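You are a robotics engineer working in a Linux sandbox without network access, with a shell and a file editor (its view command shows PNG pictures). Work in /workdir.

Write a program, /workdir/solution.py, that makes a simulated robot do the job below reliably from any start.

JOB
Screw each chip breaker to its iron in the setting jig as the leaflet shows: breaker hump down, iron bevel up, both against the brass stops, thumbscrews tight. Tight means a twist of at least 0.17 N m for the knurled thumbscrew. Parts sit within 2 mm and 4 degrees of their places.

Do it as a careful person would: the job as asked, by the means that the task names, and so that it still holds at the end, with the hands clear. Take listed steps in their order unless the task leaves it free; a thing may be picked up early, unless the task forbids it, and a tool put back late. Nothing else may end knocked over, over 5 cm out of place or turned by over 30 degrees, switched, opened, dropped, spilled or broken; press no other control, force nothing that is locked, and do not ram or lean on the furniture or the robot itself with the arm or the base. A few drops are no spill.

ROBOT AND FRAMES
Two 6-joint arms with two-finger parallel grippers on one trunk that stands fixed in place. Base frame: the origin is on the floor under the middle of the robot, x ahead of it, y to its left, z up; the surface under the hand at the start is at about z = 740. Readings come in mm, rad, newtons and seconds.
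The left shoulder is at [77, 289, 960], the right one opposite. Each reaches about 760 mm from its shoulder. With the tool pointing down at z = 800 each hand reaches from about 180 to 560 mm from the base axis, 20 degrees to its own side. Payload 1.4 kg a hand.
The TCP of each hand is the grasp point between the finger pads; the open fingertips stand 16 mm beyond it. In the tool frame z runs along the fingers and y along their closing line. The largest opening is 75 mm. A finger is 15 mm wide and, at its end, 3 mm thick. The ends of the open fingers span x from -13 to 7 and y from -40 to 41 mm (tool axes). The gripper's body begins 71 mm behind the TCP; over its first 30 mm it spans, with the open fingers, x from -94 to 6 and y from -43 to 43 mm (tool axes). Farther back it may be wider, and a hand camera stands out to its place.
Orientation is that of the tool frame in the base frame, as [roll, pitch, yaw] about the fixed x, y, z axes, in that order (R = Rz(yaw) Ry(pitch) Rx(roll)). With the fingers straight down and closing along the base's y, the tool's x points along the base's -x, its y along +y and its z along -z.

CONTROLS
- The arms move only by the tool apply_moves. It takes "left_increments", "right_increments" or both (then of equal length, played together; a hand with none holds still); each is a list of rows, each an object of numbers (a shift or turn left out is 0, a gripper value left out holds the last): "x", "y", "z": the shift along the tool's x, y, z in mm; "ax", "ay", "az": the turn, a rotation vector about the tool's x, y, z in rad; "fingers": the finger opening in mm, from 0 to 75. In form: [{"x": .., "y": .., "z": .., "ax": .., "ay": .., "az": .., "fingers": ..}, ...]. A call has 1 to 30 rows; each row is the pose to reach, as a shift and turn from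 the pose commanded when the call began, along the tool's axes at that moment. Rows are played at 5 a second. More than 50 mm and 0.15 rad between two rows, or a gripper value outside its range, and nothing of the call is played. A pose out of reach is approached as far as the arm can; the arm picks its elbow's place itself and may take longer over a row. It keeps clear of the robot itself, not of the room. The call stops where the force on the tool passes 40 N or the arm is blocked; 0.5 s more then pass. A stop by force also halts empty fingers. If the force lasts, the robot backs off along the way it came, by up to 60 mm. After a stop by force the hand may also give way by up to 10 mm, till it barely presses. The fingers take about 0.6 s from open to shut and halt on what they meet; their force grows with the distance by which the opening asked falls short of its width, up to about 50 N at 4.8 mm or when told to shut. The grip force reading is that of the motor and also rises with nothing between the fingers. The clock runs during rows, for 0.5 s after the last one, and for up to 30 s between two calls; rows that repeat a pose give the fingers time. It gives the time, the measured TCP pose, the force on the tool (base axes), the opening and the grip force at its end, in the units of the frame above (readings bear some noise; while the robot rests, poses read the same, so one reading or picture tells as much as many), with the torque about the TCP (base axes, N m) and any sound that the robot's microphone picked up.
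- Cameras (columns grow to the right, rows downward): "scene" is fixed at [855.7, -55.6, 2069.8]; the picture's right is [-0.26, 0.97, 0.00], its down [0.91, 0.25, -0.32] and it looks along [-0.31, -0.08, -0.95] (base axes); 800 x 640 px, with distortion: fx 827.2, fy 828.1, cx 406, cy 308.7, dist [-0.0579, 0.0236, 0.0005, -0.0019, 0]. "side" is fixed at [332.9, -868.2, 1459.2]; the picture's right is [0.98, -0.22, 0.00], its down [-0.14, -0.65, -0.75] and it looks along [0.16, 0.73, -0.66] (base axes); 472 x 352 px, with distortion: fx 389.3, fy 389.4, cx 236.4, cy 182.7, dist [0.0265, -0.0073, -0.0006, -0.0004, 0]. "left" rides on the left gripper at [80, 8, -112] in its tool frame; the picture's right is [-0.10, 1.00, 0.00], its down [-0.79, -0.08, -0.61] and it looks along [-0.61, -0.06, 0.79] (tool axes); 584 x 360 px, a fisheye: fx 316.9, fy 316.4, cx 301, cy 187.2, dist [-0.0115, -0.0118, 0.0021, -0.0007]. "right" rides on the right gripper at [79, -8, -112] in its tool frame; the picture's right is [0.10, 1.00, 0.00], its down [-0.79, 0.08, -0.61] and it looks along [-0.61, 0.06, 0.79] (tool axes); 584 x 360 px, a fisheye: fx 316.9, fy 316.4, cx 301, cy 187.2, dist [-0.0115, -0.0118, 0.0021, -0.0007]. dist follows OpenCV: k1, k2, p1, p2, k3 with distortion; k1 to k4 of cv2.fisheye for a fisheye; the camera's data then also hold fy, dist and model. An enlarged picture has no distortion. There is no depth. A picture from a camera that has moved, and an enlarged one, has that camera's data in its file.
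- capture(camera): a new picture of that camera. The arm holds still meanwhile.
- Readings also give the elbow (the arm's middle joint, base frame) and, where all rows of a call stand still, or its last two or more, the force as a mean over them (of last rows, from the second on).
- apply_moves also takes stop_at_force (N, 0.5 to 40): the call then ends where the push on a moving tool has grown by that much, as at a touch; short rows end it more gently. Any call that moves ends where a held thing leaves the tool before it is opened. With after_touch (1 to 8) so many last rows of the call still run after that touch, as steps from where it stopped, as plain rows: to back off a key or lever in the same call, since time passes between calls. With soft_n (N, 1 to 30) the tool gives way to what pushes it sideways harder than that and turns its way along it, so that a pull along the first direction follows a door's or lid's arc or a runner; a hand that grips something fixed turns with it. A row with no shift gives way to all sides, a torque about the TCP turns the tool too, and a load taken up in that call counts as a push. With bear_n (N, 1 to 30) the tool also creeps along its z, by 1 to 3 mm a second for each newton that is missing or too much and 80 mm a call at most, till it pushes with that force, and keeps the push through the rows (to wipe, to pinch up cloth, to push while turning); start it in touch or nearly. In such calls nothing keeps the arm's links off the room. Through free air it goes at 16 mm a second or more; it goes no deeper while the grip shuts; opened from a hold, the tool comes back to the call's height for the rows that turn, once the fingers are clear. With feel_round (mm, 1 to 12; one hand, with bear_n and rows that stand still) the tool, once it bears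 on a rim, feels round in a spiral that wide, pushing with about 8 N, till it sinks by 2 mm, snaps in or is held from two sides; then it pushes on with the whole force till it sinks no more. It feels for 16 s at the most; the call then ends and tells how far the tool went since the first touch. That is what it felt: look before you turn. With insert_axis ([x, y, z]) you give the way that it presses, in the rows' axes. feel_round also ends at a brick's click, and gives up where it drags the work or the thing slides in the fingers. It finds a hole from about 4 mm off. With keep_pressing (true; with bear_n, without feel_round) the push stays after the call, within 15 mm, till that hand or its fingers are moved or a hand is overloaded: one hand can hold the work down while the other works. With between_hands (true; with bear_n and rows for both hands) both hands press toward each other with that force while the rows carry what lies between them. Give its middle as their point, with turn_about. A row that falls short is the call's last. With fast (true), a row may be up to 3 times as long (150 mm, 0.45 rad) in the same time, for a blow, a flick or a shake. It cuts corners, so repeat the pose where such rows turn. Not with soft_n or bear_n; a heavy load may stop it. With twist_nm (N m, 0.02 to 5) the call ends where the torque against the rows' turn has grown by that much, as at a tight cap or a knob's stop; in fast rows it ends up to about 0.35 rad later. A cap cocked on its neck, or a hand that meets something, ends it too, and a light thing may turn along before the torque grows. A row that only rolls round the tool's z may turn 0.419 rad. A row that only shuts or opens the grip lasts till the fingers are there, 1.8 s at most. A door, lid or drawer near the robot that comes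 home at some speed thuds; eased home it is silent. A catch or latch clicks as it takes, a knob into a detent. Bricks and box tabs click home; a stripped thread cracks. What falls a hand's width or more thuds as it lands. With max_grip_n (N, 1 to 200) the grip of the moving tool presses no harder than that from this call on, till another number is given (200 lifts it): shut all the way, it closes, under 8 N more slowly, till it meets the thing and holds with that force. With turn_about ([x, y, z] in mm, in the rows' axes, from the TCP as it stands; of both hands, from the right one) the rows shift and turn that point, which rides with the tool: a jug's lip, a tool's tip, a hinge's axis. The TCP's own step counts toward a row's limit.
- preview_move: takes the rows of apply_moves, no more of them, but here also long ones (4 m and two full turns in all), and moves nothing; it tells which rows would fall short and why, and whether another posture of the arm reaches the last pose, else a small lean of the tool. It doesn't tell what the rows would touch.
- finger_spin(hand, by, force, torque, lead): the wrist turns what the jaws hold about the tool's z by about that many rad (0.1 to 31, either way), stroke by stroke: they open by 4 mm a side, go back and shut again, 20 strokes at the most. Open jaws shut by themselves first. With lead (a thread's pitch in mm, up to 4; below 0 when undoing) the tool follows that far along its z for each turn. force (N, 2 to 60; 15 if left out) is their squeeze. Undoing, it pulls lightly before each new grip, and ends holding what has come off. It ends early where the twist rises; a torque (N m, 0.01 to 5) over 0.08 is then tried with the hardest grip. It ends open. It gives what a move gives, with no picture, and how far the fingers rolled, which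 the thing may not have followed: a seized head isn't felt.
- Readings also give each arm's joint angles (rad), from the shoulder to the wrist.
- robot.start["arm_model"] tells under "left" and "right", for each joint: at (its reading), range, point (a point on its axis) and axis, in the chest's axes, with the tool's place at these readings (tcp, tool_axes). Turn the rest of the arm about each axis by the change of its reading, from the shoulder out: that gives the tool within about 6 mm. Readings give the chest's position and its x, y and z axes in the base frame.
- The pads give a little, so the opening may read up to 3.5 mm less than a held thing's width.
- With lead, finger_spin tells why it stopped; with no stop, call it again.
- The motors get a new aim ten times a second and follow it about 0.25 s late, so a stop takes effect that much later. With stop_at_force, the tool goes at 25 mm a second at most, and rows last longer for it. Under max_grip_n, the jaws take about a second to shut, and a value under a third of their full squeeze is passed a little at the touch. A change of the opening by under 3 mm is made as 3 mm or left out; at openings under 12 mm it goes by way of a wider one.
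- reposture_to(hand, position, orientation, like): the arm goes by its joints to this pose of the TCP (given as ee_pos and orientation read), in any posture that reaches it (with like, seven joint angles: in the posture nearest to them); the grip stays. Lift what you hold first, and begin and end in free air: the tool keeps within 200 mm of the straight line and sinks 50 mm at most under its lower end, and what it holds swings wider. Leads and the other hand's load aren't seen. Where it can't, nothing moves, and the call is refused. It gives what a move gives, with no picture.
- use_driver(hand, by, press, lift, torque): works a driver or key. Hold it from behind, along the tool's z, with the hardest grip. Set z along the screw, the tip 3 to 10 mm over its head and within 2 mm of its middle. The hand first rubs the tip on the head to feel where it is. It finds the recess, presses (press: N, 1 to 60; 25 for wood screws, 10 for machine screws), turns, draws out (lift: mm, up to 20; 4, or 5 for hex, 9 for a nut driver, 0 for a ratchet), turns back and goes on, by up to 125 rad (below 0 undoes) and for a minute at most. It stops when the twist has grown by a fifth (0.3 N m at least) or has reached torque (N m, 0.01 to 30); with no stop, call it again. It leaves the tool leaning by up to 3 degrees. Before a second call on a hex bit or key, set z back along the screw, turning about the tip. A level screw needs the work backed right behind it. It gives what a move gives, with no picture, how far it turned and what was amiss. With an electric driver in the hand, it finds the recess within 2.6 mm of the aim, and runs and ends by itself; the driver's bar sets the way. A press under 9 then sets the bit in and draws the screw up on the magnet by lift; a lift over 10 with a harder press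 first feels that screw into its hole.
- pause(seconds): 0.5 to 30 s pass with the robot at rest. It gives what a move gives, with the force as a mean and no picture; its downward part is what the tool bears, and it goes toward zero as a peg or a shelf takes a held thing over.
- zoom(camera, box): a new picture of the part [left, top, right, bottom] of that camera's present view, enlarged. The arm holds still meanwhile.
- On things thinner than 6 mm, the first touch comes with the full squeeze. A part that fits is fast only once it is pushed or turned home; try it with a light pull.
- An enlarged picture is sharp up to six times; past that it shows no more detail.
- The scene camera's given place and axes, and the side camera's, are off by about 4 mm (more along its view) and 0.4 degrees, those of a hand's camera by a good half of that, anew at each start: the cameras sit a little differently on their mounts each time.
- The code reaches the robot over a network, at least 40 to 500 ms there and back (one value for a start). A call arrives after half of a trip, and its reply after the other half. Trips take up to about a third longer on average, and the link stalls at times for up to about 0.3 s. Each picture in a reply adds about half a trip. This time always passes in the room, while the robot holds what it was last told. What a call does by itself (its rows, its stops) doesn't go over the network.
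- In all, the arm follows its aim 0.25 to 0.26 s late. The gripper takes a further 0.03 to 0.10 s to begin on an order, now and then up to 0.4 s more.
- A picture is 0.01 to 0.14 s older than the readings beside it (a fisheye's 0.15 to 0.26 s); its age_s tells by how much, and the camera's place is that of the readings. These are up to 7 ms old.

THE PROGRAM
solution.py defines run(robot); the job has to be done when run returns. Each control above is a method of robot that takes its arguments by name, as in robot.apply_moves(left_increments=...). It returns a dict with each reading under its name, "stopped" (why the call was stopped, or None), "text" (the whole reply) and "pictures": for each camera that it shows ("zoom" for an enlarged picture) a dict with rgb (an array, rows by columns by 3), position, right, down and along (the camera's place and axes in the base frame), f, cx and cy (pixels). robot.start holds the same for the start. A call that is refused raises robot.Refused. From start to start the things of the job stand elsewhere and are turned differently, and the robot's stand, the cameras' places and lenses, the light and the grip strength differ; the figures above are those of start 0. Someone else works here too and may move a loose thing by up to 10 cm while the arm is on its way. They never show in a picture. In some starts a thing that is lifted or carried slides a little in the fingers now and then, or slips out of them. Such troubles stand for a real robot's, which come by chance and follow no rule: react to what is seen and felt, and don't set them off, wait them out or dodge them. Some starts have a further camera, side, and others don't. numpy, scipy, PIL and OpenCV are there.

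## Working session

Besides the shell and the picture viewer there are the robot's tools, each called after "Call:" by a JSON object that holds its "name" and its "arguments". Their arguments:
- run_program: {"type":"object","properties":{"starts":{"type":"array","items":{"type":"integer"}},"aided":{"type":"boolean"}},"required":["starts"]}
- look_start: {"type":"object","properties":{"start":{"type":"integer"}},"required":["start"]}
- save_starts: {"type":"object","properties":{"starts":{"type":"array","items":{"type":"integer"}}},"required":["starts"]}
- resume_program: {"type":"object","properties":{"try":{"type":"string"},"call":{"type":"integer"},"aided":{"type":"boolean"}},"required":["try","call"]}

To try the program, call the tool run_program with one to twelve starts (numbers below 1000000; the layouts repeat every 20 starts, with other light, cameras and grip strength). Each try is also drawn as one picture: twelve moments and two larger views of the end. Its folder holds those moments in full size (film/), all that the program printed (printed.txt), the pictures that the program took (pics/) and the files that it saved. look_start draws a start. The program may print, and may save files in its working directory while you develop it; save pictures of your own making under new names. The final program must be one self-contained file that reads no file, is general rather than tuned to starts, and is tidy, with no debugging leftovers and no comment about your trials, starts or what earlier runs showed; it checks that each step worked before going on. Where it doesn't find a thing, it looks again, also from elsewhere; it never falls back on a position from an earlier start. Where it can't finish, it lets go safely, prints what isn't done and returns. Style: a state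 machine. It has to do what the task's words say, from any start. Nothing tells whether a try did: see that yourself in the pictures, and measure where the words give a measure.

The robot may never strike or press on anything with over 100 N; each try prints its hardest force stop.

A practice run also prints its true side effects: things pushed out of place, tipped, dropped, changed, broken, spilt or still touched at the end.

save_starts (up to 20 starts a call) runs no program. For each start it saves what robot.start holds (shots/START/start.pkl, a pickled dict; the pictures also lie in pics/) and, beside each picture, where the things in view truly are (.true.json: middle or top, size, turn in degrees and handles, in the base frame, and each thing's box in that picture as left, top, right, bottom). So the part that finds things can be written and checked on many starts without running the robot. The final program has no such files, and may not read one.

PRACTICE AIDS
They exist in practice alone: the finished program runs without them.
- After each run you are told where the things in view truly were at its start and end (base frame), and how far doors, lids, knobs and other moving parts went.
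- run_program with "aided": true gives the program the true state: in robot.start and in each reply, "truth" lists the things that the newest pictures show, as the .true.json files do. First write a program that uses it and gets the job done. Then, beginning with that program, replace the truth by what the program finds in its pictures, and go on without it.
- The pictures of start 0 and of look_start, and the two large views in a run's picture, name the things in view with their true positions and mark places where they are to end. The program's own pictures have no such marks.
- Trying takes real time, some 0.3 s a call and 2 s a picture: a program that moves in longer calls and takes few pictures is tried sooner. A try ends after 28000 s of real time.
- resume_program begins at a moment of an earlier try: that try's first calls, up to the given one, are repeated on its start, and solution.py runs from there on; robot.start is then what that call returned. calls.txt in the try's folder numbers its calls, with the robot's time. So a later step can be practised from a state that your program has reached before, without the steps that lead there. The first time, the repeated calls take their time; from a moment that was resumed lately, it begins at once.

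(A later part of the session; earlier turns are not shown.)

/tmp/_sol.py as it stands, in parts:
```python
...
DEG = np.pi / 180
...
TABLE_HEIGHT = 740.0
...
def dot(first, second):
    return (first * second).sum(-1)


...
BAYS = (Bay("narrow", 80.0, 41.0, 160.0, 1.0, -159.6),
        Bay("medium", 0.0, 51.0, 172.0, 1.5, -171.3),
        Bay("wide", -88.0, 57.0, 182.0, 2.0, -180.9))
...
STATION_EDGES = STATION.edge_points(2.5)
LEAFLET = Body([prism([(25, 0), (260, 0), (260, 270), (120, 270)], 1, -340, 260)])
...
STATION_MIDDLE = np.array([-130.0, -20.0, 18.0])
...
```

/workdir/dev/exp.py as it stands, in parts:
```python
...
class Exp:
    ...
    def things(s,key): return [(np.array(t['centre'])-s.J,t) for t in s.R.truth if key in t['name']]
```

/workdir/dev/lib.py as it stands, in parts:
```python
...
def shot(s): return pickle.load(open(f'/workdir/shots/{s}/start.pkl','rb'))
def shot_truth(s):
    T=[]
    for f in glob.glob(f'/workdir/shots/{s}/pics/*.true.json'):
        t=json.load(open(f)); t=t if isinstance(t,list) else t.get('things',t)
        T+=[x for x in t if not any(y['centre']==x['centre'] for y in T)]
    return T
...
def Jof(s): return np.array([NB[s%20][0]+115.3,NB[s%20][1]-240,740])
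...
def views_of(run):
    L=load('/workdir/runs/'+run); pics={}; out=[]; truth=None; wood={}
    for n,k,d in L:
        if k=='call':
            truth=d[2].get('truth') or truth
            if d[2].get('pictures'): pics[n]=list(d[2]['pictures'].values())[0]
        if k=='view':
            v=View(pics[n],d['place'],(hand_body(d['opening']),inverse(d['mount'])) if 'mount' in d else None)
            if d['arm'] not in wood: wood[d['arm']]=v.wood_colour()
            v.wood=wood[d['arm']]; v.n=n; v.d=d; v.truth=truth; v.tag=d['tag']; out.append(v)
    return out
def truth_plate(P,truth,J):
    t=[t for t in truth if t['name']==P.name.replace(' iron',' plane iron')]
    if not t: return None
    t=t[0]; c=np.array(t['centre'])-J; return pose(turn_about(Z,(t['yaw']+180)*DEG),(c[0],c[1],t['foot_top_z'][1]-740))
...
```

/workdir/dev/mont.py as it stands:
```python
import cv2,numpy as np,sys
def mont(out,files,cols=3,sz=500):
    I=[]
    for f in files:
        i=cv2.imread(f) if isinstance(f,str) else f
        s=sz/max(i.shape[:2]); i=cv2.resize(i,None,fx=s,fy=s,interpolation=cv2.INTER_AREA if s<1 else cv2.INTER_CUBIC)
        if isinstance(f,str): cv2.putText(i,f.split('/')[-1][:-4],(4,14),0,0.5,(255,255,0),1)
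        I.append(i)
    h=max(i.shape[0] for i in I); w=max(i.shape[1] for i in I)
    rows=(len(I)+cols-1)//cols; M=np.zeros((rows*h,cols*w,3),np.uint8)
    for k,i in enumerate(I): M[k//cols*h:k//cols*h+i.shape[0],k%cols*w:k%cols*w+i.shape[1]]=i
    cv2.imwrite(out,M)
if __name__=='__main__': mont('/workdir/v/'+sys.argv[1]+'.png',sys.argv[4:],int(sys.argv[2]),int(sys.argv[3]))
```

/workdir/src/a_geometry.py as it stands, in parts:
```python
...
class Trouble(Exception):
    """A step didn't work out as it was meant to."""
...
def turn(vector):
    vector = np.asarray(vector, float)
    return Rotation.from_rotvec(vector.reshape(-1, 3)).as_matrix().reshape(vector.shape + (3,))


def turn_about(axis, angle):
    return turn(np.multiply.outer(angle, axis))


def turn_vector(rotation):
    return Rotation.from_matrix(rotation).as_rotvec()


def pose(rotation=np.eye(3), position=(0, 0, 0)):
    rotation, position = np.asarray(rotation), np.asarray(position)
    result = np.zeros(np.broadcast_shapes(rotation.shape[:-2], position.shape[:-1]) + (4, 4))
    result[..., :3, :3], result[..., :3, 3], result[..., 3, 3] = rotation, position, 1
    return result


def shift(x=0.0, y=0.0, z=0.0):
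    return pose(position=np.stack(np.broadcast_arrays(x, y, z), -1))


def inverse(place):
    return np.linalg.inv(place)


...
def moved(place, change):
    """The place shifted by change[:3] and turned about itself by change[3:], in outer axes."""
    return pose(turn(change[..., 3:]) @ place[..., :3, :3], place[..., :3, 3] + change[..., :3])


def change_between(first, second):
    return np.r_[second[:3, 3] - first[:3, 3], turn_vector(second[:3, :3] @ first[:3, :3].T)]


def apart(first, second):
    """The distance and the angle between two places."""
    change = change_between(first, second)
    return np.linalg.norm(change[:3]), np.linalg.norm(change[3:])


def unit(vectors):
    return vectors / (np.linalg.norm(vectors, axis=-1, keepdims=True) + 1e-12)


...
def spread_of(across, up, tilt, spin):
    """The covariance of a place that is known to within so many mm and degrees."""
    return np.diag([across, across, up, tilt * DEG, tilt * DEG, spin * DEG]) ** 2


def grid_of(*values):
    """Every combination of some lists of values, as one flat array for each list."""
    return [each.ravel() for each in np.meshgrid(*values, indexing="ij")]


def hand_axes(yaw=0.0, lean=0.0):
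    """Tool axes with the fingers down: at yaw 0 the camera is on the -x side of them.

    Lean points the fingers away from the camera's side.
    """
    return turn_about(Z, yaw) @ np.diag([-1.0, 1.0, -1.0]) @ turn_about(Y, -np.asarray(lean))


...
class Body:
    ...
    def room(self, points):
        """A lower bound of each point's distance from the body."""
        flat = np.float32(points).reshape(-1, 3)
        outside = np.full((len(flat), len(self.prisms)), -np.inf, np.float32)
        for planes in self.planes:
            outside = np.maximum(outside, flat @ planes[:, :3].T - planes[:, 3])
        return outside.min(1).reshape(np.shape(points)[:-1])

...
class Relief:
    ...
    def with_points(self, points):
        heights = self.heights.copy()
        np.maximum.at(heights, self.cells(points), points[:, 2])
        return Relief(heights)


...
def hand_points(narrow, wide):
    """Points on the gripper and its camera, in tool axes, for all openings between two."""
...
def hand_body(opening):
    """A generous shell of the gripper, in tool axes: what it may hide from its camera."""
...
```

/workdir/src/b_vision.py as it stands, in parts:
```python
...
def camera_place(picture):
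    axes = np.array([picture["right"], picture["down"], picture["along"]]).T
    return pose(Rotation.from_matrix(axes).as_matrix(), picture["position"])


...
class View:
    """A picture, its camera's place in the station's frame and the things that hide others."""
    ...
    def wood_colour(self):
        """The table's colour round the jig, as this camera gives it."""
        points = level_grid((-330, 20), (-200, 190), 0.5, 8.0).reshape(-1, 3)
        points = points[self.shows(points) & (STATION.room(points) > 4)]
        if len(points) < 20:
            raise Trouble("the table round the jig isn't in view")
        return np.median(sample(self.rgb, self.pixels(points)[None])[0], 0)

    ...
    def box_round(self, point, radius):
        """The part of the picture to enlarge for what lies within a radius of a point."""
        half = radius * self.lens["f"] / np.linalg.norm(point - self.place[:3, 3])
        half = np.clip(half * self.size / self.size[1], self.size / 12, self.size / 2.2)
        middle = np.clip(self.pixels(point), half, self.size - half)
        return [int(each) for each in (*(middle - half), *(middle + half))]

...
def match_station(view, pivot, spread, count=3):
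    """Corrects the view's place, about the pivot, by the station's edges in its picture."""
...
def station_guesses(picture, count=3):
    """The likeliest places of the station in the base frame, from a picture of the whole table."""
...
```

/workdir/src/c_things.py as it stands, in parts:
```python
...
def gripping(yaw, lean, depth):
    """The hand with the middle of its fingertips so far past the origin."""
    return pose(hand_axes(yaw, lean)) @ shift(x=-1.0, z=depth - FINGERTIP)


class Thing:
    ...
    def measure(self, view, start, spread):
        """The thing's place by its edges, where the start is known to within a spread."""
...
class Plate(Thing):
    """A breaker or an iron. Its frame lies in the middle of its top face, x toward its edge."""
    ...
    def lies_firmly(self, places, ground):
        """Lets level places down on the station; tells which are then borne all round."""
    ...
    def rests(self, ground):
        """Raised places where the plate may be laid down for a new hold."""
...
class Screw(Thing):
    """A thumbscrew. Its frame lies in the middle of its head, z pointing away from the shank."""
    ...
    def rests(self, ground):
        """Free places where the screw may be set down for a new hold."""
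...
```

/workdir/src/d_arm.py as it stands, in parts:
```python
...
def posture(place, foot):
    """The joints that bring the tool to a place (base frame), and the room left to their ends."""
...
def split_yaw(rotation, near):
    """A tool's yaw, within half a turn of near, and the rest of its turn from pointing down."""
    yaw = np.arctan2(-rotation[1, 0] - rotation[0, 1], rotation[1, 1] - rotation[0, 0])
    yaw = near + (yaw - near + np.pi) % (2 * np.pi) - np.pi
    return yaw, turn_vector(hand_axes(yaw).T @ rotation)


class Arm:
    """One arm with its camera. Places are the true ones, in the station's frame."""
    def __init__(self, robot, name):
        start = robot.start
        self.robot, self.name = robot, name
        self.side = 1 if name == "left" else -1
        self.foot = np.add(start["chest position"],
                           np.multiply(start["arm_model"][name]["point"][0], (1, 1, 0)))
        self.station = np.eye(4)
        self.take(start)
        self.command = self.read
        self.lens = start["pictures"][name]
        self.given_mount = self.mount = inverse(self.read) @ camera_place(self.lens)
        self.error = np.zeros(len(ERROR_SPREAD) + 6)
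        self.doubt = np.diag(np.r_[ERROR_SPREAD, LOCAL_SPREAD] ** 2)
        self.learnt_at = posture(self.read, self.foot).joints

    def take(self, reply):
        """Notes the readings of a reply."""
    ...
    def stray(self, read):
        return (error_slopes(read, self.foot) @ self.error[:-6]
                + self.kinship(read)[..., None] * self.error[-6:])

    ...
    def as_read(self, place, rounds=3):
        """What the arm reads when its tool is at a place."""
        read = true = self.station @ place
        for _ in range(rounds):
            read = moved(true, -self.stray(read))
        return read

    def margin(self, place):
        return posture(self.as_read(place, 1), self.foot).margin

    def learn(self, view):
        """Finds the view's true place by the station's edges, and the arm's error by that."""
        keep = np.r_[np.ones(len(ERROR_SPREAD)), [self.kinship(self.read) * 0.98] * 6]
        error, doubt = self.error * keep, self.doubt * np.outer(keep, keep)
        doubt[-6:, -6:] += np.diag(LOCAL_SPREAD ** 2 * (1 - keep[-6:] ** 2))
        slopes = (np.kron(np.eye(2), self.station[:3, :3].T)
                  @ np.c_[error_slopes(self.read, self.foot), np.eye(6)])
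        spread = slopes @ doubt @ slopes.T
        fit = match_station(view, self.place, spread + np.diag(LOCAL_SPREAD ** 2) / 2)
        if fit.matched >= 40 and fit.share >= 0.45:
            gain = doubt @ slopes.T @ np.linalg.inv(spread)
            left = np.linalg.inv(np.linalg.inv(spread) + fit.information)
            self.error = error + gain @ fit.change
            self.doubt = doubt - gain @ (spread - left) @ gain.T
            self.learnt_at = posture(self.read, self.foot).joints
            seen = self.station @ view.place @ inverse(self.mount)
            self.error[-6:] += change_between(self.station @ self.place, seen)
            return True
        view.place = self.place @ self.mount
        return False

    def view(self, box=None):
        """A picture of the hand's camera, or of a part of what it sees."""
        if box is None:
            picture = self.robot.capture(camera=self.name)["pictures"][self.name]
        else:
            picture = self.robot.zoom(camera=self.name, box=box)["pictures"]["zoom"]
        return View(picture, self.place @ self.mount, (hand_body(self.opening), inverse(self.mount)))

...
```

```bash
cd /workdir; python3 - <<'E'
p='src/d_arm.py'; s=open(p).read()
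a=s.index("    def margin(self"); b=s.index("    def learn(self")
s=s[:a]+'''    def leeway(self, read):
        """How far a reading is from the end of the arm's reach and from the robot's deck."""
        deck = DECK.room(carry(read, HAND_CORNERS)).min(-1)
        return np.minimum(posture(read, self.foot).margin, 2 * deck)

    def margin(self, place):
        deck = DECK.room(carry(self.station @ place, HAND_CORNERS)).min(-1)
        return np.minimum(self.leeway(self.as_read(place, 1)), 2 * deck)

'''+s[b:]
a=s.index("    def view(self")
s=s[:a]+'''    def view(self, things, box=None):
        """A picture of the hand's camera, or of a part of what it sees."""
        if box is None:
            picture = self.robot.capture(camera=self.name)["pictures"][self.name]
        else:
            picture = self.robot.zoom(camera=self.name, box=box)["pictures"]["zoom"]
        mount = inverse(self.read) @ camera_place(picture)
        return View(picture, self.place @ mount, (hand_body(self.opening), inverse(mount)), things,
                    self.wood)

    def route(self, start, goal, pace):
        """Readings along the way between two, a row apart, with a soft start and end."""
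        ends = (start, goal)
        (yaw, tilt), (end_yaw, end_tilt) = (
            split_yaw(end[:3, :3], posture(end, self.foot).joints[0]) for end in ends)
        step = goal[:3, 3] - start[:3, 3]
        angle = np.hypot(end_yaw - yaw, np.linalg.norm(end_tilt - tilt))
        count = int(np.ceil(1.4 * max(np.linalg.norm(step) / pace, angle / 0.14, 1)))
        time = np.arange(1, count + 1) / count
        part = 0.4 * time + 0.3 * (1 - np.cos(np.pi * time))
        axes = hand_axes(yaw + part * (end_yaw - yaw)) @ turn(tilt + np.outer(part, end_tilt - tilt))
        line = start[:3, 3] + np.outer(part, step)
        inward = unit((self.foot - line) * (1, 1, 0)) * np.sin(np.pi * part)[:, None]
        needed = min(8, *(self.leeway(end) - 1 for end in ends))
        routes = [pose(axes, line + bulge * inward) for bulge in (0, 10, 20, 40, -20, -40, 70)
                  if abs(bulge) <= 3 * count]
        return max(routes, key=lambda route: min(self.leeway(route).min(), needed))

    def play(self, commands, fingers=None, **options):
        """Sends the tool through some commanded poses; tells why it was stopped, if so."""
        for first in range(0, len(commands), 30):
            rows = []
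            for command in commands[first:first + 30]:
                step = change_between(np.eye(4), inverse(self.command) @ command)
                rows.append(dict(zip(("x", "y", "z", "ax", "ay", "az"), map(float, step))))
                if fingers is not None:
                    rows[-1]["fingers"] = float(fingers)
            reply = self.robot.apply_moves(**{f"{self.name}_increments": rows}, **options)
            self.take(reply)
            strayed = np.dot(apart(self.read, command), (1, 100)) > 8 and "out of reach" in reply["text"]
            self.command = self.read if reply["stopped"] or strayed else command
            if reply["stopped"] or strayed:
                return reply["stopped"] or "out of reach"
        return None

    def follow(self, readings, fingers=None, **options):
        """Leads the tool through some readings, allowing for how far it trails its command."""
        commands = list(moved(readings, change_between(self.read, self.command)))
        return self.play(commands + commands[-1:] * 2, fingers, **options)

    def go_read(self, goal, fingers=None, pace=35.0):
        if self.leeway(goal) < 0:
            raise Trouble(f"the {self.name} arm can't reach that far")
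        stopped = self.follow(self.route(self.read, goal, pace), fingers)
        if stopped:
            raise Trouble(f"the {self.name} arm didn't get there: {stopped}")

    def go(self, place, fingers=None, pace=35.0):
        self.go_read(self.as_read(place), fingers, pace)

    def settle(self, place, within=0.7, tries=3):
        """Takes out what the soft joints leave between the tool and a place."""
        for _ in range(tries):
            miss = change_between(self.read, self.as_read(place))
            if np.linalg.norm(miss * (1, 1, 1, 80, 80, 80)) < within:
                break
            self.play([moved(self.command, 0.6 * miss)] * 2)

    def grip(self, opening, force=200):
        self.play([self.command] * 4, opening, max_grip_n=force)

    def raised(self, place, height):
        """A place lifted to a height, and drawn in as far as the arm's reach then asks."""
        inward = unit((carry(inverse(self.station), self.foot) - place[:3, 3]) * (1, 1, 0))
        places = pose(position=np.outer((0, 5, 10, 20, 30, 45, 60, -15, -30), inward)
                      + max(height - place[2, 3], 0) * Z) @ place
        return places[np.minimum(self.margin(places), 6).argmax()]

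    @property
    def parking(self):
        """The reading at which the arm is out of the way and out of the scene camera's view."""
        return pose(hand_axes(45 * DEG * self.side), (240, 470 * self.side, 1000))
'''
s=s.replace('''        self.lens = start["pictures"][name]
        self.given_mount = self.mount = inverse(self.read) @ camera_place(self.lens)
''','''        self.mount = inverse(self.read) @ camera_place(start["pictures"][name])
        self.wood = None
''')
s=s.replace('''            self.error[-6:] += change_between(self.station @ self.place, seen)
''','''            self.error[-6:] += change_between(self.station @ self.place, seen)
            if self.wood is None:
                self.wood = view.wood = view.wood_colour()
''')
open(p,'w').write(s)
E
cat > src/e_bench.py <<'E'

# ---------------------------------------------------------------- the bench and the plans

HOVER, FOUND = 30.0, 0.62
Move = namedtuple("Move", "cost thing arm hand goal way")
Stroke = namedtuple("Stroke", "cost arm lean depth yaws")


def clearance(places, points, ground):
    """From 0 to 3: how far the hand's points stay off the station and the things on it."""
    spots = carry(places, points)
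    heights = spots[..., 2] - np.clip(0.12 * (8 - points[:, 2]), 0, 8)
    grade = sum((heights >= ground.at(spots, reach) - 0.1).all(-1) for reach in (1, 3, 5))
    return grade * (LEAFLET.room(spots[..., -len(HAND_CORNERS):, :]).min(-1) > 8)


def effort(arm, hands, points, ground):
    """What it costs to have the hand at each of some places: little with room and reach to spare."""
    cost = np.full(hands.shape[:-2], np.inf)
    fit = (hands[..., 2, 2] < -0.66) & (abs(hands[..., 2, 1]) < 0.36)
    fit[fit] = posture(arm.station @ hands[fit], arm.foot).margin > -25
    if fit.any():
        cost[fit] = np.array([np.inf, 2.0, 0.5, 0])[clearance(hands[fit], points, ground)]
        fit = np.isfinite(cost)
    if fit.any():
        margin = np.minimum(arm.margin(hands[fit]), arm.margin(shift(z=HOVER) @ hands[fit]) + 4)
        cost[fit] += (np.where(margin < 8, np.inf, np.interp(margin, (8, 16, 35), (2, 0.6, 0)))
                      + 15 * hands[fit][:, 2, 1] ** 2 + 12 * (1 + hands[fit][:, 2, 2]) ** 2)
    return cost


def turning(screw, yaws, lean, depth):
    """The hand on an upright screw whose head is at a point."""
    return pose(position=screw) @ gripping(yaws, lean, depth)


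class Bench:
    """What is known of the table, and the ways to look at it and to move over it."""

    def __init__(self, robot):
        self.robot, self.station, self.scene = robot, None, None
        self.arms = [Arm(robot, name) for name in ("left", "right")]
        self.breakers, self.irons = ([Plate(bay, is_iron) for bay in BAYS] for is_iron in (False, True))
        self.screws = [Screw() for _ in BAYS]
        self.things = self.irons[::-1] + self.breakers[::-1] + self.screws
        self.held = self.in_hand = None
        self.chance = np.random.default_rng(1)

    def ground(self, but=None):
        """The relief of the station and of the things known to lie on it."""
        skins = [carry(thing.place, thing.skin) for thing in self.things
                 if thing.place is not None and thing not in (but, self.held)]
        return STATION_RELIEF.with_points(np.concatenate(skins)) if skins else STATION_RELIEF

    # moving

    def travel(self, arm, goal, fingers=None):
        """Up, across and down to a place, as low as is clear, with the other arm out of the way."""
        for other in self.arms:
            if other is not arm:
                self.park(other)
        points = hand_points(arm.opening, max(arm.opening, fingers or 0))
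        if self.held:
            points = np.r_[points, carry(self.in_hand, self.held.skin[::40])]
        ground, start = self.ground(), arm.place
        for height in min(start[2, 3], goal[2, 3]) + np.array([0, 10, 20, 35, 55, 80, 110, 150, 200]):
            first, last = arm.raised(start, height), arm.raised(goal, height)
            route = arm.route(arm.as_read(first), arm.as_read(last), 25.0)
            spots = carry(inverse(arm.station) @ moved(route, arm.stray(route)), points)
            spare = 6 + np.minimum(0.08 * np.linalg.norm(route[:, :3, 3] - arm.read[:3, 3], axis=1), 14)
            if ((spots[..., 2] - ground.at(spots, 10)).min(1) > spare).all() and (
                    LEAFLET.room(spots).min() > 3
                    and arm.leeway(route).min() > min(0, arm.leeway(arm.read))):
                break
        else:
            raise Trouble(f"no clear way for the {arm.name} arm")
        if apart(start, first)[0] > 4:
            arm.go(first, pace=25)
        arm.go(last, fingers)
        if apart(last, goal)[0] > 1:
            arm.go(goal, pace=20)

    def park(self, arm):
        if apart(arm.read, arm.parking)[0] > 40:
            if self.station is not None and arm.place[2, 3] < 150:
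                arm.go(arm.raised(arm.place, 170), pace=25)
            arm.go_read(arm.parking, fingers=60)

    # looking

    def look(self, arm):
        """A picture of a hand's camera, which also tells where that hand truly is."""
        if self.held:
            self.held.place = arm.place @ self.in_hand
        view = arm.view(self.things)
        view.matched = arm.learn(view)
        if self.held:
            self.held.place = arm.place @ self.in_hand
        return view

    def closer_look(self, arm, view, thing):
        """An enlarged picture of a small thing; a plate is seen well enough as it is."""
        if isinstance(thing, Plate):
            return view
        return arm.view(self.things, view.box_round(thing.place[:3, 3], 26))

    def look_at(self, spot, arms=None, gap=110.0):
        """Points a hand's camera at a spot, each time from a somewhat different side."""
        yaw, lean, gaps = grid_of(np.arange(-180, 180, 15) * DEG, np.array([-10, 5, 20]) * DEG,
                                  (gap, gap - 30, gap + 40))
        hands = pose(hand_axes(yaw, lean), spot) @ shift(z=-gaps)
        marks, ground, options = STATION_EDGES[0][::25], self.ground(), []
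        for arm in arms or self.arms:
            seen = carry(inverse(hands @ arm.mount), marks)
            share = (abs(seen[..., :2]) < seen[..., 2:] * (1.1, 0.55)).all(-1).mean(1)
            lowest = carry(hands, hand_points(60, 60))
            cost = (effort(arm, hands, hand_points(60, 60), ground) - 2 * np.sqrt(share)
                    + abs(gaps - gap) / 60 + 1.2 * self.chance.random(len(hands))
                    + np.where((lowest[..., 2] - ground.at(lowest, 10)).min(1) < 25, np.inf, 0)
                    + (apart(arm.read, arm.parking)[0] < 40))
            options.append((cost.min(), arm, hands[cost.argmin()]))
        cost, arm, hand = min(options, key=lambda option: option[0])
        if np.isinf(cost):
            raise Trouble("no hand can be brought to look there")
        self.travel(arm, hand)
        return arm, self.look(arm)

    def overview(self):
        """A picture of the scene camera with both arms parked. The first finds the station."""
        for arm in self.arms:
            self.park(arm)
        picture = self.robot.capture(camera="scene")["pictures"]["scene"]
        camera, pivot = camera_place(picture), pose(position=STATION_MIDDLE)
        if self.scene is None:
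            views = [View(picture, inverse(guess) @ camera) for guess in station_guesses(picture)]
            fits = [match_station(view, pivot, spread_of(4, 8, 0.6, 1.2)) for view in views]
            fit, view = max(zip(fits, views), key=lambda each: each[0].matched)
            if fit.share < 0.3:
                raise Trouble("the setting jig isn't to be seen")
            station = camera @ inverse(view.place)
            self.station = pose(turn_about(Z, turn_vector(station[:3, :3])[2]),
                                (*station[:2, 3], TABLE_HEIGHT))
            for arm in self.arms:
                arm.station = self.station
            self.scene = (view.place @ inverse(camera), view.wood_colour())
        return View(picture, self.scene[0] @ camera, None, self.things, self.scene[1])

    def enlarged(self, overview, spot, radius):
        picture = self.robot.zoom(camera="scene", box=overview.box_round(spot, radius))["pictures"]["zoom"]
        view = View(picture, self.scene[0] @ camera_place(picture), None, self.things, self.scene[1])
        match_station(view, pose(position=spot), spread_of(1, 1, 0.05, 0.2), 0)
        return view

    def notice(self, view, things):
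        """Looks in a view for those of some things whose place isn't known."""
        for thing in things:
            if thing.place is None and view.wood is not None:
                sighting = thing.sighting(view, self.ground())
                if sighting.rating > FOUND:
                    thing.place = sighting.place

    # planning

    def efforts(self, thing, place, ground):
        """The cost of each arm's every way to hold the thing at a place, and the hand's places."""
        hands, points = place @ thing.holds, hand_points(thing.width, thing.opening)
        costs = np.stack([effort(arm, hands, points, ground) for arm in self.arms])
        return costs.min(2), hands[np.arange(len(hands)), costs.argmin(2)]

    def next_move(self, thing, goals, wavering=0.0):
        """The first move of the best plan that brings a thing to one of some goals."""
        ground = self.ground(but=thing)
        places = [thing.place] + list(goals)
        costs, hands = zip(*(self.efforts(thing, place, ground) for place in places))
        own = thing.hold_costs + wavering * self.chance.random(costs[0].shape)
        costs, drags = np.array(costs), []
        if (costs[0] + costs[1:] + own).min() > 3:
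            drags = self.drags(thing, ground) if isinstance(thing, Plate) else []
            places += thing.rests(ground) + [drag.goal for drag in drags]
            costs = np.r_[costs, np.reshape([self.efforts(thing, place, ground)[0]
                                             for place in places[len(costs):]], (-1, *own.shape))]
        to_go = np.full(len(places), np.inf)
        for _ in range(3):
            to_go[1:1 + len(goals)] = 0
            ends = costs + to_go[:, None, None] + own
            ends[len(places) - len(drags):] = np.inf
            to_go = 3 + (costs + ends.min(0)).min((1, 2))
        totals = costs[0] + ends[1:]
        goal, arm, way = np.unravel_index(totals.argmin(), totals.shape)
        moves = [Move(totals.min(), thing, self.arms[arm], hands[0][arm, way], places[goal + 1], way)]
        moves += [drag._replace(cost=drag.cost + rest - 3)
                  for drag, rest in zip(drags, to_go[len(places) - len(drags):])]
        return min(moves, key=lambda move: move.cost)

    def drags(self, plate, ground):
        """Moves that draw a plate toward the robot under the fingertips, over what it lies on."""
        aside, yaw, lean = grid_of((-12, 0, 12), np.arange(-45, 46, 15) * DEG,
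                                   np.array([10, 20, 28, 35, 42]) * DEG)
        spots = carry(plate.place, np.outer(aside, Y))
        hands = pose(hand_axes(yaw, lean), spots + Z) @ shift(x=-7.0, z=-FINGERTIP)
        points, moves = hand_points(30, 30), []
        for arm in self.arms:
            start = effort(arm, hands, points, ground) + yaw ** 2 + abs(aside) / 40
            for distance in np.arange(15, 200, 15):
                goal = shift(x=-distance) @ plate.place
                firm = plate.lies_firmly(goal[None].copy(), ground)[0]
                if not firm or ground.at(carry(goal, plate.dots), 8).max() > goal[2, 3] - 1.5:
                    break
                cost = start + effort(arm, shift(x=-distance) @ hands, points, ground) / 2
                if np.isfinite(cost.min()) and distance >= 30:
                    moves.append(Move(1 + cost.min() / 2 + distance / 200, plate, arm,
                                      hands[cost.argmin()], goal, None))
        return moves

    def best_stroke(self, screw, wavering=0.0):
        """The arm, lean and sweep of the hand with which a screw in the jig is best turned."""
        ground, options = self.ground(but=screw), []
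        head = np.r_[screw.place[:2, 3], Screw.TIGHT_HEIGHT]
        points = hand_points(screw.width, screw.opening)
        for arm, lean in product(self.arms, np.array([12, 20, 27, 33, 38, 43]) * DEG):
            depth = (4.6 - 6 * np.sin(lean)) / np.cos(lean)
            heading = posture(self.station @ turning(head, 0, lean, depth), arm.foot).joints[0]
            yaws = heading + np.arange(100, -101, -5) * DEG
            costs = effort(arm, turning(head + Z, yaws, lean, depth), points, ground)
            for first, count in product(range(len(yaws)), range(6, 28, 3)):
                if first + count < len(yaws):
                    sweep = slice(first, first + count + 1)
                    cost = 30 / count + costs[sweep].max() / 2 + abs(yaws[sweep].mean() - heading) / 3
                    options.append(Stroke(cost + wavering * self.chance.random(), arm, lean, depth,
                                          yaws[sweep]))
        return min(options, key=lambda option: option.cost)
E
cat > src/f_job.py <<'E'

# -------------------------------------------------------------------------------- the job

SEARCH_SPOTS = np.array([(-270, 110, 10), (-270, -110, 10), (-260, 0, 10), (-110, 0, 25),
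                         (-120, 200, 15), (-120, -210, 15), (-280, 280, 10), (-280, -280, 10)], float)
TWIST, TIGHT = 0.3, 0.17
MOST_TROUBLES, MOST_MOVES = 25, 70


class Job:
    """The state machine: each state is a method that does one step and returns the next state."""

    def __init__(self, robot):
        self.robot, self.bench = robot, Bench(robot)
        self.move = self.screw = None
        self.troubles = self.moves = self.searches = 0
        self.setbacks = {thing: 0 for thing in self.bench.things}
        self.checked = []

    def run(self):
        state = self.get_bearings
        while state:
            try:
                state = state()
            except (Trouble, self.robot.Refused) as trouble:
                print(f"{state.__name__}: {trouble}")
                self.troubles += 1
                if state == self.give_up:
                    break
                state = self.recover if self.troubles < MOST_TROUBLES else self.give_up
        self.report()

    # finding the way about

    def get_bearings(self):
        """Finds the station and the plates, and learns where each hand truly is."""
        bench = self.bench
        bench.notice(bench.overview(), bench.things[:6])
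        for arm in bench.arms:
            matches = 0
            for spot, gap in (((-140, 40, 20), 150), ((-130, 150, 15), 110), ((-90, 0, 20), 110),
                              ((-180, 0, 15), 170), ((-130, 80, 15), 130)):
                if matches < 3:
                    matches += bench.look_at(np.multiply(spot, (1, arm.side, 1)), [arm], gap)[1].matched
            if matches < 2:
                raise Trouble(f"the {arm.name} hand's camera doesn't make out the jig")
        return self.choose

    def due(self):
        """The things that the leaflet's present step still asks for."""
        bench = self.bench
        for step in (bench.breakers, bench.irons):
            if not all(plate.seated for plate in step):
                return [plate for plate in step if not plate.seated]
            if step not in self.checked:
                return []
        return [screw for screw in bench.screws if not screw.tight]

    def goals(self, thing):
        if isinstance(thing, Plate):
            return [thing.seat]
        taken = [screw.bay for screw in self.bench.screws if screw is not thing]
        return [self.hole(plate) for plate in self.bench.breakers if plate.bay not in taken]

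    @staticmethod
    def hole(breaker):
        """The place of a screw that stands on the first turn of a breaker's thread."""
        middle = carry(breaker.seat, (breaker.front - Plate.HOLE_BACK) * X)
        return shift(*middle[:2], Screw.TIGHT_HEIGHT + Screw.TURNS * Screw.PITCH)

    def choose(self):
        """Picks the next move."""
        due = self.due()
        if not due:
            return self.check_jig
        if self.moves > MOST_MOVES:
            return self.give_up
        for thing in due:
            if isinstance(thing, Screw) and thing.seated:
                self.screw = thing
                return self.tighten
        if any(thing.place is None for thing in due) and self.searches < 3:
            return self.search
        best = None
        for thing in sorted((each for each in due if each.place is not None),
                            key=lambda each: (self.setbacks[each], each.place[0, 3])):
            move = self.bench.next_move(thing, self.goals(thing), min(self.setbacks[thing], 3) / 2)
            best = min(move, best or move, key=lambda each: each.cost)
            if best.cost < 4:
                break
        if best is None or np.isinf(best.cost):
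            for thing in due:
                thing.place = None
            self.searches = 0
            raise Trouble(f"no way is known to fetch the {due[0].name}")
        self.move, self.moves = best, self.moves + 1
        return self.approach

    def search(self):
        """Looks for what is missing: from above, and with the hands' cameras from several sides."""
        bench, due = self.bench, self.due()
        self.searches += 1
        if isinstance(due[0], Plate):
            bench.notice(bench.overview(), bench.things[:6])
        for spot in SEARCH_SPOTS:
            if any(thing.place is None for thing in due):
                bench.notice(bench.look_at(spot)[1], due)
        if all(thing.place is not None for thing in due):
            self.searches = 0
        else:
            bench.notice(bench.enlarged(bench.overview(), STATION_MIDDLE, 260), due)
        return self.choose

    def sight(self, arm, thing):
        """Measures a lying thing anew from where the hand is; tells whether it was seen."""
        bench = self.bench
        view, ground = bench.look(arm), bench.ground(but=thing)
        sighting = thing.sighting(bench.closer_look(arm, view, thing), ground, thing.place)
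        if sighting.rating < FOUND:
            sighting = thing.sighting(view, ground)
        thing.place = sighting.place if sighting.rating > FOUND else None
        return thing.place is not None

    # moving a thing

    def approach(self):
        """Brings the hand over the thing and makes sure that it still lies as planned for."""
        bench, (_, thing, arm, hand, _, way) = self.bench, self.move
        planned = thing.place
        bench.travel(arm, shift(z=HOVER) @ hand, 30 if way is None else thing.opening)
        if not self.sight(arm, thing):
            raise Trouble(f"the {thing.name} is no longer where it was")
        self.move = bench.next_move(thing, self.goals(thing), min(self.setbacks[thing], 3) / 2) \
            if self.has_strayed(thing, planned) else bench.adjusted(self.move, planned)
        if np.isinf(self.move.cost):
            return self.choose
        if (self.move.arm is not arm or (self.move.way is None) != (way is None)
                or np.dot(apart(self.move.hand, hand), (1, 60)) > 20):
            self.moves += 1
            return self.approach if self.moves <= MOST_MOVES else self.give_up
        return self.drag if way is None else self.grasp

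    @staticmethod
    def has_strayed(thing, planned):
        axis = 0 if isinstance(thing, Plate) else 2
        return (apart(thing.place, planned)[0] > 2.5
                or np.linalg.norm((thing.place - planned)[:3, axis]) > 4 * DEG)

    def come_down(self):
        """Lowers the hand to just over its place on the thing, by a last look at both."""
        bench, (_, thing, arm, hand, _, _) = self.bench, self.move
        planned = thing.place
        arm.go(shift(z=14) @ hand, pace=12)
        if not self.sight(arm, thing) or apart(thing.place, planned)[0] > 6:
            raise Trouble(f"the {thing.name} has moved")
        self.move = bench.adjusted(self.move, planned)
        arm.settle(shift(z=14) @ self.move.hand)
        return self.move.hand

    def drag(self):
        """Draws a plate that lies too far off toward the robot."""
        hand = self.come_down()
        _, plate, arm, _, goal, _ = self.move
        before, pull = plate.place, shift(x=goal[0, 3] - plate.place[0, 3] - 3)
        arm.go(shift(z=-8) @ hand, pace=4)
        arm.go(pull @ shift(z=-8) @ hand, pace=7)
        plate.place = goal
        arm.go(pull @ shift(z=HOVER) @ hand, pace=10)
        if not self.sight(arm, plate) or apart(plate.place, before)[0] < 8:
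            raise Trouble(f"the {plate.name} didn't follow the fingers")
        return self.choose

    def grasp(self):
        hand = self.come_down()
        bench, (_, thing, arm, _, _, _) = self.bench, self.move
        arm.go(hand, pace=4)
        arm.settle(hand, tries=2)
        arm.grip(0, thing.GRIP_FORCE)
        bench.held, bench.in_hand = thing, inverse(arm.place) @ thing.place
        bench.in_hand[1, 3] = 0
        thing.seated = False
        self.check_hold()
        arm.go(shift(z=HOVER - 5) @ hand, pace=7)
        self.measure_hold()
        return self.carry

    def check_hold(self):
        thing, arm = self.bench.held, self.move.arm
        if not -3.5 < arm.opening - thing.width < 3:
            raise Trouble(f"the {thing.name} isn't in the fingers: they are {arm.opening:.1f} mm apart")

    def measure_hold(self):
        """Sees how the thing now sits in the fingers."""
        bench, arm = self.bench, self.move.arm
        self.check_hold()
        thing, view = bench.held, bench.look(arm)
        view = bench.closer_look(arm, view, thing)
        axes = np.kron(np.eye(2), arm.place[:3, :3])
        for slide, pitch in ((1.5, 2), (8, 10)):
            spread = np.diag([slide, 1.5, slide, 1.5 * DEG, pitch * DEG, 1.5 * DEG]) ** 2
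            place, rating = thing.measure(view, thing.place, axes @ spread @ axes.T)
            if rating > FOUND:
                thing.place, bench.in_hand = place, inverse(arm.place) @ place
                return
        raise Trouble(f"the {thing.name} can't be made out in the fingers")

    def landing(self):
        """The hand's place that puts the held thing at its goal, or at a rest if that has none."""
        bench, (_, thing, arm, _, goal, _) = self.bench, self.move
        ground, points = bench.ground(), hand_points(thing.width, thing.opening)
        spins = pose(turn_about(Z, np.arange(0, 360, 10 if isinstance(thing, Screw) else 360) * DEG))
        for goals in (lambda: [goal], lambda: thing.rests(ground)):
            places = (np.reshape(goals(), (-1, 1, 4, 4)) @ spins).reshape(-1, 4, 4)
            hands = places @ inverse(bench.in_hand)
            costs = (effort(arm, shift(z=2) @ hands, points, ground)
                     + np.array([np.dot(apart(hand, arm.place), (0.003, 0.3)) for hand in hands]))
            if np.isfinite(costs).any():
                self.move = self.move._replace(goal=places[costs.argmin()])
                return hands[costs.argmin()]
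        raise Trouble(f"the {thing.name} sits too badly in the fingers")

    def carry(self):
        """Brings the held thing to just over its goal."""
        bench, arm = self.bench, self.move.arm
        for _ in range(4):
            hand = self.landing()
            bench.travel(arm, shift(z=HOVER - 8) @ hand)
            self.measure_hold()
            if np.dot(apart(self.landing(), hand), (1, 60)) < 15:
                break
        for _ in range(3):
            over = shift(z=11 if isinstance(bench.held, Plate) else 6) @ self.landing()
            arm.go(over, pace=6)
            arm.settle(over)
            self.measure_hold()
            if np.dot(apart(self.landing(), over) * np.array([0, 1]), (1, 60)) < 3:
                break
        return self.set_down

    def set_down(self):
        """Lowers the held thing into its place and lets go. A plate is slid up to its stop."""
        bench, arm = self.bench, self.move.arm
        hand, thing, goal = self.landing(), bench.held, self.move.goal
        at_goal = any(apart(goal, each)[0] < 1 for each in self.goals(thing))
        if isinstance(thing, Plate) and at_goal:
            pivot = shift(x=thing.front - 26)
            tipped = goal @ pivot @ pose(turn_about(Y, 2.2 * DEG * (not thing.is_iron))) @ inverse(pivot)
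            back = shift(x=-1.2 if thing.is_iron else -2.5) @ tipped @ inverse(bench.in_hand)
            arm.settle(shift(z=11) @ back)
            arm.go(shift(z=-0.5) @ back, pace=3)
            arm.go(shift(x=2.5, z=-1) @ tipped @ inverse(bench.in_hand), pace=2)
            arm.go(shift(x=2, z=-2.5) @ hand, pace=2)
        else:
            arm.settle(shift(z=6) @ hand, within=0.5)
            arm.go(shift(z=-1.5) @ hand, pace=2)
        self.check_hold()
        arm.grip(thing.opening)
        bench.held, thing.place = None, goal
        arm.go(shift(z=HOVER - 10) @ hand, pace=7)
        if not self.sight(arm, thing):
            raise Trouble(f"the {thing.name} isn't where it was put")
        if at_goal:
            self.judge(thing)
            if not thing.seated:
                self.setbacks[thing] += 1
        return self.choose

    def judge(self, thing):
        """Notes whether a thing, as last seen, sits in its place in the jig."""
        if isinstance(thing, Plate):
            off = carry(thing.place, thing.corners) - carry(thing.seat, thing.corners)
            thing.seated = bool(np.linalg.norm(off, axis=1).max() < 2.0)
            thing.place = thing.seat if thing.seated else thing.place
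        else:
            bays = [plate.bay for plate in self.bench.breakers if thing.place[2, 2] > np.cos(8 * DEG)
                    and np.linalg.norm((self.hole(plate) - thing.place)[:3, 3] * (1, 1, 0.3)) < 2.2]
            thing.seated, thing.bay = bool(bays), bays[0] if bays else None

    # screwing down

    def tighten(self):
        """Turns a screw that stands in its hole, stroke by stroke, till it has twice stood the twist."""
        bench, screw = self.bench, self.screw
        cost, arm, lean, depth, yaws = bench.best_stroke(screw, min(self.setbacks[screw], 2) / 2)
        if np.isinf(cost):
            raise Trouble("no hand has room to turn the thumbscrew")
        self.move = Move(cost, screw, arm, None, None, None)
        head, turns, stops = screw.place[:3, 3].copy(), 0.0, 0
        head[2] = Screw.TIGHT_HEIGHT + Screw.TURNS * Screw.PITCH
        bench.travel(arm, shift(z=HOVER - 10) @ turning(head, yaws[0], lean, depth), screw.opening)
        bench.look(arm)
        for stroke in range(int(2 * np.pi * (Screw.TURNS + 1.5) / np.ptp(yaws)) + 4):
            head[2] = Screw.TIGHT_HEIGHT + max(Screw.TURNS - turns - 0.5, 0) * Screw.PITCH
            hands = turning(head, yaws, lean, depth)
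            if stroke == 0:
                arm.go(hands[0], pace=5)
            if stroke < 2 or stroke % 3 == 0:
                bench.look(arm)
            arm.settle(hands[0], tries=2)
            arm.grip(0)
            if abs(arm.opening - screw.width) > 3:
                raise Trouble("the thumbscrew isn't between the fingers")
            before = arm.read
            stopped = arm.follow(arm.as_read(hands[1:]), twist_nm=TWIST)
            swept = apart(before, arm.read)[1]
            turns += swept / (2 * np.pi)
            stops = (stops + 1 if swept < 15 * DEG else 1) if "torque" in (stopped or "") else 0
            arm.grip(screw.opening)
            if stops >= 2:
                break
            back = hands[:max(int(swept / abs(yaws[1] - yaws[0])), 1)][::-1]
            arm.follow(arm.as_read(back))
        arm.go(shift(z=HOVER - 10) @ arm.place, pace=7)
        screw.place = pose(position=head)
        if not self.sight(arm, screw):
            raise Trouble("the thumbscrew is gone from its hole")
        self.judge(screw)
        screw.tight = screw.seated and stops >= 2
        if not screw.tight:
            screw.seated = False
            raise Trouble("the thumbscrew didn't come tight")
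        return self.choose

    # checking and ending

    def check_jig(self):
        """With the arms away, sees from above that all plates laid so far sit in their places."""
        bench = self.bench
        step = bench.irons if bench.breakers in self.checked else bench.breakers
        view = bench.enlarged(bench.overview(), np.array([-100.0, -5, 28]), 135)
        for plate in step:
            place, rating = plate.measure(view, plate.seat, spread_of(2, 0.3, 0.3, 1.5))
            plate.place = place if rating > FOUND - 0.15 else None
            plate.seated = False
            if plate.place is not None:
                self.judge(plate)
        if all(plate.seated for plate in step):
            if step in self.checked:
                return None
            self.checked.append(step)
        return self.choose

    def let_go(self):
        """Lowers whatever is held onto what lies below, opens the fingers and lifts the hand."""
        bench, arm = self.bench, self.move.arm
        thing = bench.held
        if thing and arm.opening > 8:
            spots = carry(arm.place, np.r_[carry(bench.in_hand, thing.skin[::20]),
                                           hand_points(arm.opening, arm.opening)])
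            drop = (spots[:, 2] - bench.ground().at(spots)).min() - 3
            if drop > 1:
                arm.go(shift(z=-drop) @ arm.place, pace=4)
        if thing:
            bench.held = thing.place = None
        arm.grip(min(max(arm.opening + 12, 36), 75))
        arm.go(arm.raised(arm.place, max(arm.place[2, 3] + 15, 75)), pace=10)

    def recover(self):
        if self.bench.station is None or any(arm.wood is None for arm in self.bench.arms):
            return self.get_bearings
        if self.move:
            self.setbacks[self.move.thing] += 1
            self.let_go()
            self.move = None
        return self.choose

    def give_up(self):
        if self.move:
            self.let_go()
        for arm in self.bench.arms:
            self.bench.park(arm)

    def report(self):
        bench = self.bench
        left = [f"the {plate.name} isn't in its place" for plate in bench.breakers + bench.irons
                if not plate.seated]
        left += [f"no thumbscrew is tight in the {bay.name} bay" for bay in BAYS
                 if not any(screw.tight and screw.bay is bay for screw in bench.screws)]
        print("Not done: " + "; ".join(left) if left else "All three chip breakers are screwed on.")


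def run(robot):
    Job(robot).run()
E
python3 - <<'E'
p='/workdir/src/e_bench.py'; s=open(p).read()
s=s.replace('''    def drags(self, plate''','''    @staticmethod
    def adjusted(move, planned):
        """The move with its hand carried along to where the thing has now been seen."""
        thing = move.thing
        change = change_between(planned, thing.place)
        if isinstance(thing, Screw):
            change[3:] = np.cross(planned[:3, 2], thing.place[:3, 2])
        return move._replace(hand=moved(planned, change) @ inverse(planned) @ move.hand)

    def drags(self, plate''')
open(p,'w').write(s)
p='/workdir/dev/lib.py'; s=open(p).read()
s=s.replace("if 'mount' in d else None)","if 'mount' in d else None,[])")
open(p,'w').write(s)
E
cat > dev/t8.py <<'E'
from lib import *
class Fake:
    def __init__(s,st): s.start=st
    def capture(s,camera): return {'pictures':s.start['pictures']}
for s in map(int,sys.argv[1:]):
    B=Bench(Fake(shot(s))); B.park=lambda a:None; t=time.time(); v=B.overview(); t1=time.time(); B.notice(v,B.things[:6]); T=shot_truth(s); o=[]
    for P in B.things[:6]:
        tr=truth_plate(P,T,Jof(s))
        o.append('--' if P.place is None else '??' if tr is None else '%.1f/%.1f'%(apart(P.place,tr)[0],apart(P.place,tr)[1]/DEG))
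        if P.place is None: P.place=tr
    print(s,(B.station[:3,3]-Jof(s))[:2],'%.1f %.1f'%(t1-t,time.time()-t1),*o)
    for step in (B.breakers,B.irons):
        for P in sorted([p for p in step if p.place is not None],key=lambda p:p.place[0,3]):
            o=[]; t=time.time()
            for k in range(4):
                m=B.next_move(P,[P.seat]); o.append(f"{m.cost:.1f}{m.arm.name[0]}{'D' if m.way is None else ''}({m.goal[0,3]:.0f},{m.goal[1,3]:.0f},{m.goal[2,3]:.0f})l{np.arcsin(m.hand[2,0]*-1)/DEG:.0f}"); P.place=m.goal
                if m.goal is P.seat or np.isinf(m.cost): break
            P.place=P.seat; print('   ',P.name[:10],*o,'%.1fs'%(time.time()-t))
E
cd dev; python3 t8.py 0 17
```

```text
0 [2.52 9.64] 1.2 2.2 1.6/0.0 1.4/0.0 1.3/0.0 1.2/0.0 1.6/0.1 1.4/0.1
    wide chip  0.5r(-59,-88,26)l28 0.0s
    narrow chi 1.9lD(-190,239,19)l10 0.5r(-59,80,26)l28 2.4s
    medium chi 2.4lD(-220,239,19)l28 0.3r(-59,0,26)l20 3.0s
    medium iro 4.2r(-85,0,30)l10 4.5s
    wide iron 1.4r(-89,-88,30)l10 0.0s
    narrow iro 7.4rD(-85,-269,19)l28 5.9r(-240,-235,19)l10 2.9r(-79,80,30)l28 10.3s
17 [-0.37  7.08] 1.1 2.3 1.4/0.0 1.1/0.0 1.5/0.0 179.8/1.1 6.5/1.5 1.6/0.0
    narrow chi 3.0lD(-146,239,19)l20 1.8l(-59,80,26)l35 2.0s
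    medium chi infl(-59,0,26)l-19 2.1s
    wide chip  5.6lD(-131,239,19)l35 3.8l(-270,-25,17)l10 0.8r(-59,-88,26)l28 5.6s
    medium iro 3.9r(-85,0,30)l28 4.0s
    wide iron 1.6r(-89,-88,30)l20 0.0s
    narrow iro 8.6rD(-116,-269,19)l35 6.8r(-270,-40,17)l10 2.9l(-79,80,30)l28 9.9s
```

```bash
cd /workdir/dev; cat > t9.py <<'E'
from lib import *
class Fake:
    def __init__(s,st): s.start=st
def bench_of(s):
    B=Bench(Fake(shot(s))); B.station=pose(position=Jof(s)); T=shot_truth(s)
    for a in B.arms: a.station=B.station
    for P in B.things[:6]:
        P.place=truth_plate(P,T,Jof(s))
        if P.place is None: P.place=pose(turn_about(Z,np.pi/2),({'wide':-115 if P.is_iron else -205,'narrow':-25 if P.is_iron else -115,'medium':-205 if P.is_iron else -25}[P.bay.name],-270 if P.is_iron else 240,19))
    for S,t in zip(B.screws,[t for t in T if 'thumb' in t['name']]): S.place=pose(position=np.array(t['centre'])-Jof(s)+3.6*Z)
    return B
if __name__=='__main__':
  for s in map(int,sys.argv[1:]):
    B=bench_of(s); o=[]; t=time.time()
    for step in (B.breakers,B.irons):
        for P in sorted(step,key=lambda p:p.place[0,3]):
            q=[]
            for k in range(4):
                m=B.next_move(P,[P.seat]); q.append(f"{m.cost:.1f}{m.arm.name[0]}"+('' if m.goal is P.seat else f"{'D' if m.way is None else ''}({m.goal[0,3]:.0f},{m.goal[1,3]:.0f})")); P.place=m.goal
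                if m.goal is P.seat or np.isinf(m.cost): break
            P.place=P.seat; o.append(P.name[0]+':'+'>'.join(q))
    for S,b in zip(B.screws,B.breakers):
        S.place=Job.hole(b); k=B.best_stroke(S); o.append(f"{k.arm.name[0]}{k.lean/DEG:.0f}/{np.ptp(k.yaws)/DEG:.0f}/{k.cost:.1f}")
    print(s,Jof(s)[:2].round(),*o,'%.0fs'%(time.time()-t),flush=True)
E
(python3 t9.py 0 1 2 3 4 5 6 > /tmp/a &  python3 t9.py 7 9 10 13 14 17 > /tmp/b; wait); cat /tmp/a /tmp/b
```

```text
0 [ 625. -130.] w:0.4r n:1.9lD(-190,240)>0.5r m:2.3lD(-220,240)>0.1r m:4.3r w:1.4r n:6.5rD(-85,-270)>5.1r r33/135/2.3 r27/135/1.2 r12/135/1.1 17s
1 [625. -80.] w:1.1r n:2.6lD(-205,240)>1.1r m:2.9lD(-220,240)>0.8r m:4.1r w:1.4r n:7.3rD(-70,-268)>5.9r(-105,-235)>2.9r l33/90/2.1 r33/120/1.4 r20/135/1.1 17s
2 [575. -80.] w:0.5r n:1.4l m:2.3lD(-220,240)>0.3r m:3.2r w:1.4r n:4.6r l38/120/1.8 r12/135/1.1 r12/135/1.1 13s
3 [475. -80.] w:0.1r n:0.4r m:1.0l m:3.2r w:1.4r n:3.0r l43/135/1.8 r12/135/1.1 r12/135/1.1 10s
4 [ 675. -180.] w:0.5r n:2.5lD(-205,240)>0.9r m:3.1lD(-205,240)>0.5r m:4.9r(-240,-280)>1.8r w:3.0rD(-145,-270)>1.9r n:7.9rD(-145,-270)>5.9r(-195,-235)>2.9r r38/120/2.5 r38/120/1.6 r33/120/1.4 20s
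5 [ 525. -130.] w:0.0r n:0.2r m:2.9r m:3.2r w:1.7r n:3.0r r43/135/1.8 r12/135/1.1 r12/135/1.1 9s
6 [ 575. -130.] w:0.1r n:0.9r m:1.9lD(-175,240)>0.1r m:3.2r w:1.9r n:3.4r r38/120/1.8 r12/135/1.1 r12/135/1.1 11s
7 [625.  20.] w:3.5l(-270,-70)>0.5r n:0.2l m:2.1lD(-85,240)>0.7l m:3.6r w:1.5r n:7.9rD(-70,-270)>6.6r(-225,-235)>3.5l l33/135/1.5 l38/105/1.7 r33/120/1.5 23s
9 [525. -80.] w:0.1r n:0.7l m:1.6l m:3.2r w:1.4r n:3.0r r43/135/1.8 r12/135/1.1 r12/135/1.1 10s
10 [ 625. -180.] w:0.1r n:1.4r m:2.2lD(-175,240)>0.1r m:2.2r w:1.9r n:6.4rD(-85,-270)>5.0r r33/135/1.5 r20/135/1.1 r12/135/1.1 13s
13 [575. -30.] w:1.1r n:0.2l m:1.2l m:3.9r w:1.4r n:5.9r(-240,-235)>2.9r l38/120/1.8 r27/135/1.2 r12/135/1.1 9s
14 [525. -30.] w:0.5r n:0.0l m:0.1l m:3.0r w:1.4r n:4.4r r43/135/1.8 r12/135/1.1 r12/135/1.1 5s
17 [675. -30.] w:4.3l(-150,80)>1.1r n:3.3lD(-145,240)>2.1l m:6.6lD(-145,240)>4.8l(-150,80)>1.6r m:3.8r w:1.7r n:8.9rD(-115,-270)>7.1r(-150,-235)>4.1r l43/105/2.9 r43/90/2.3 r38/105/1.7 21s
```

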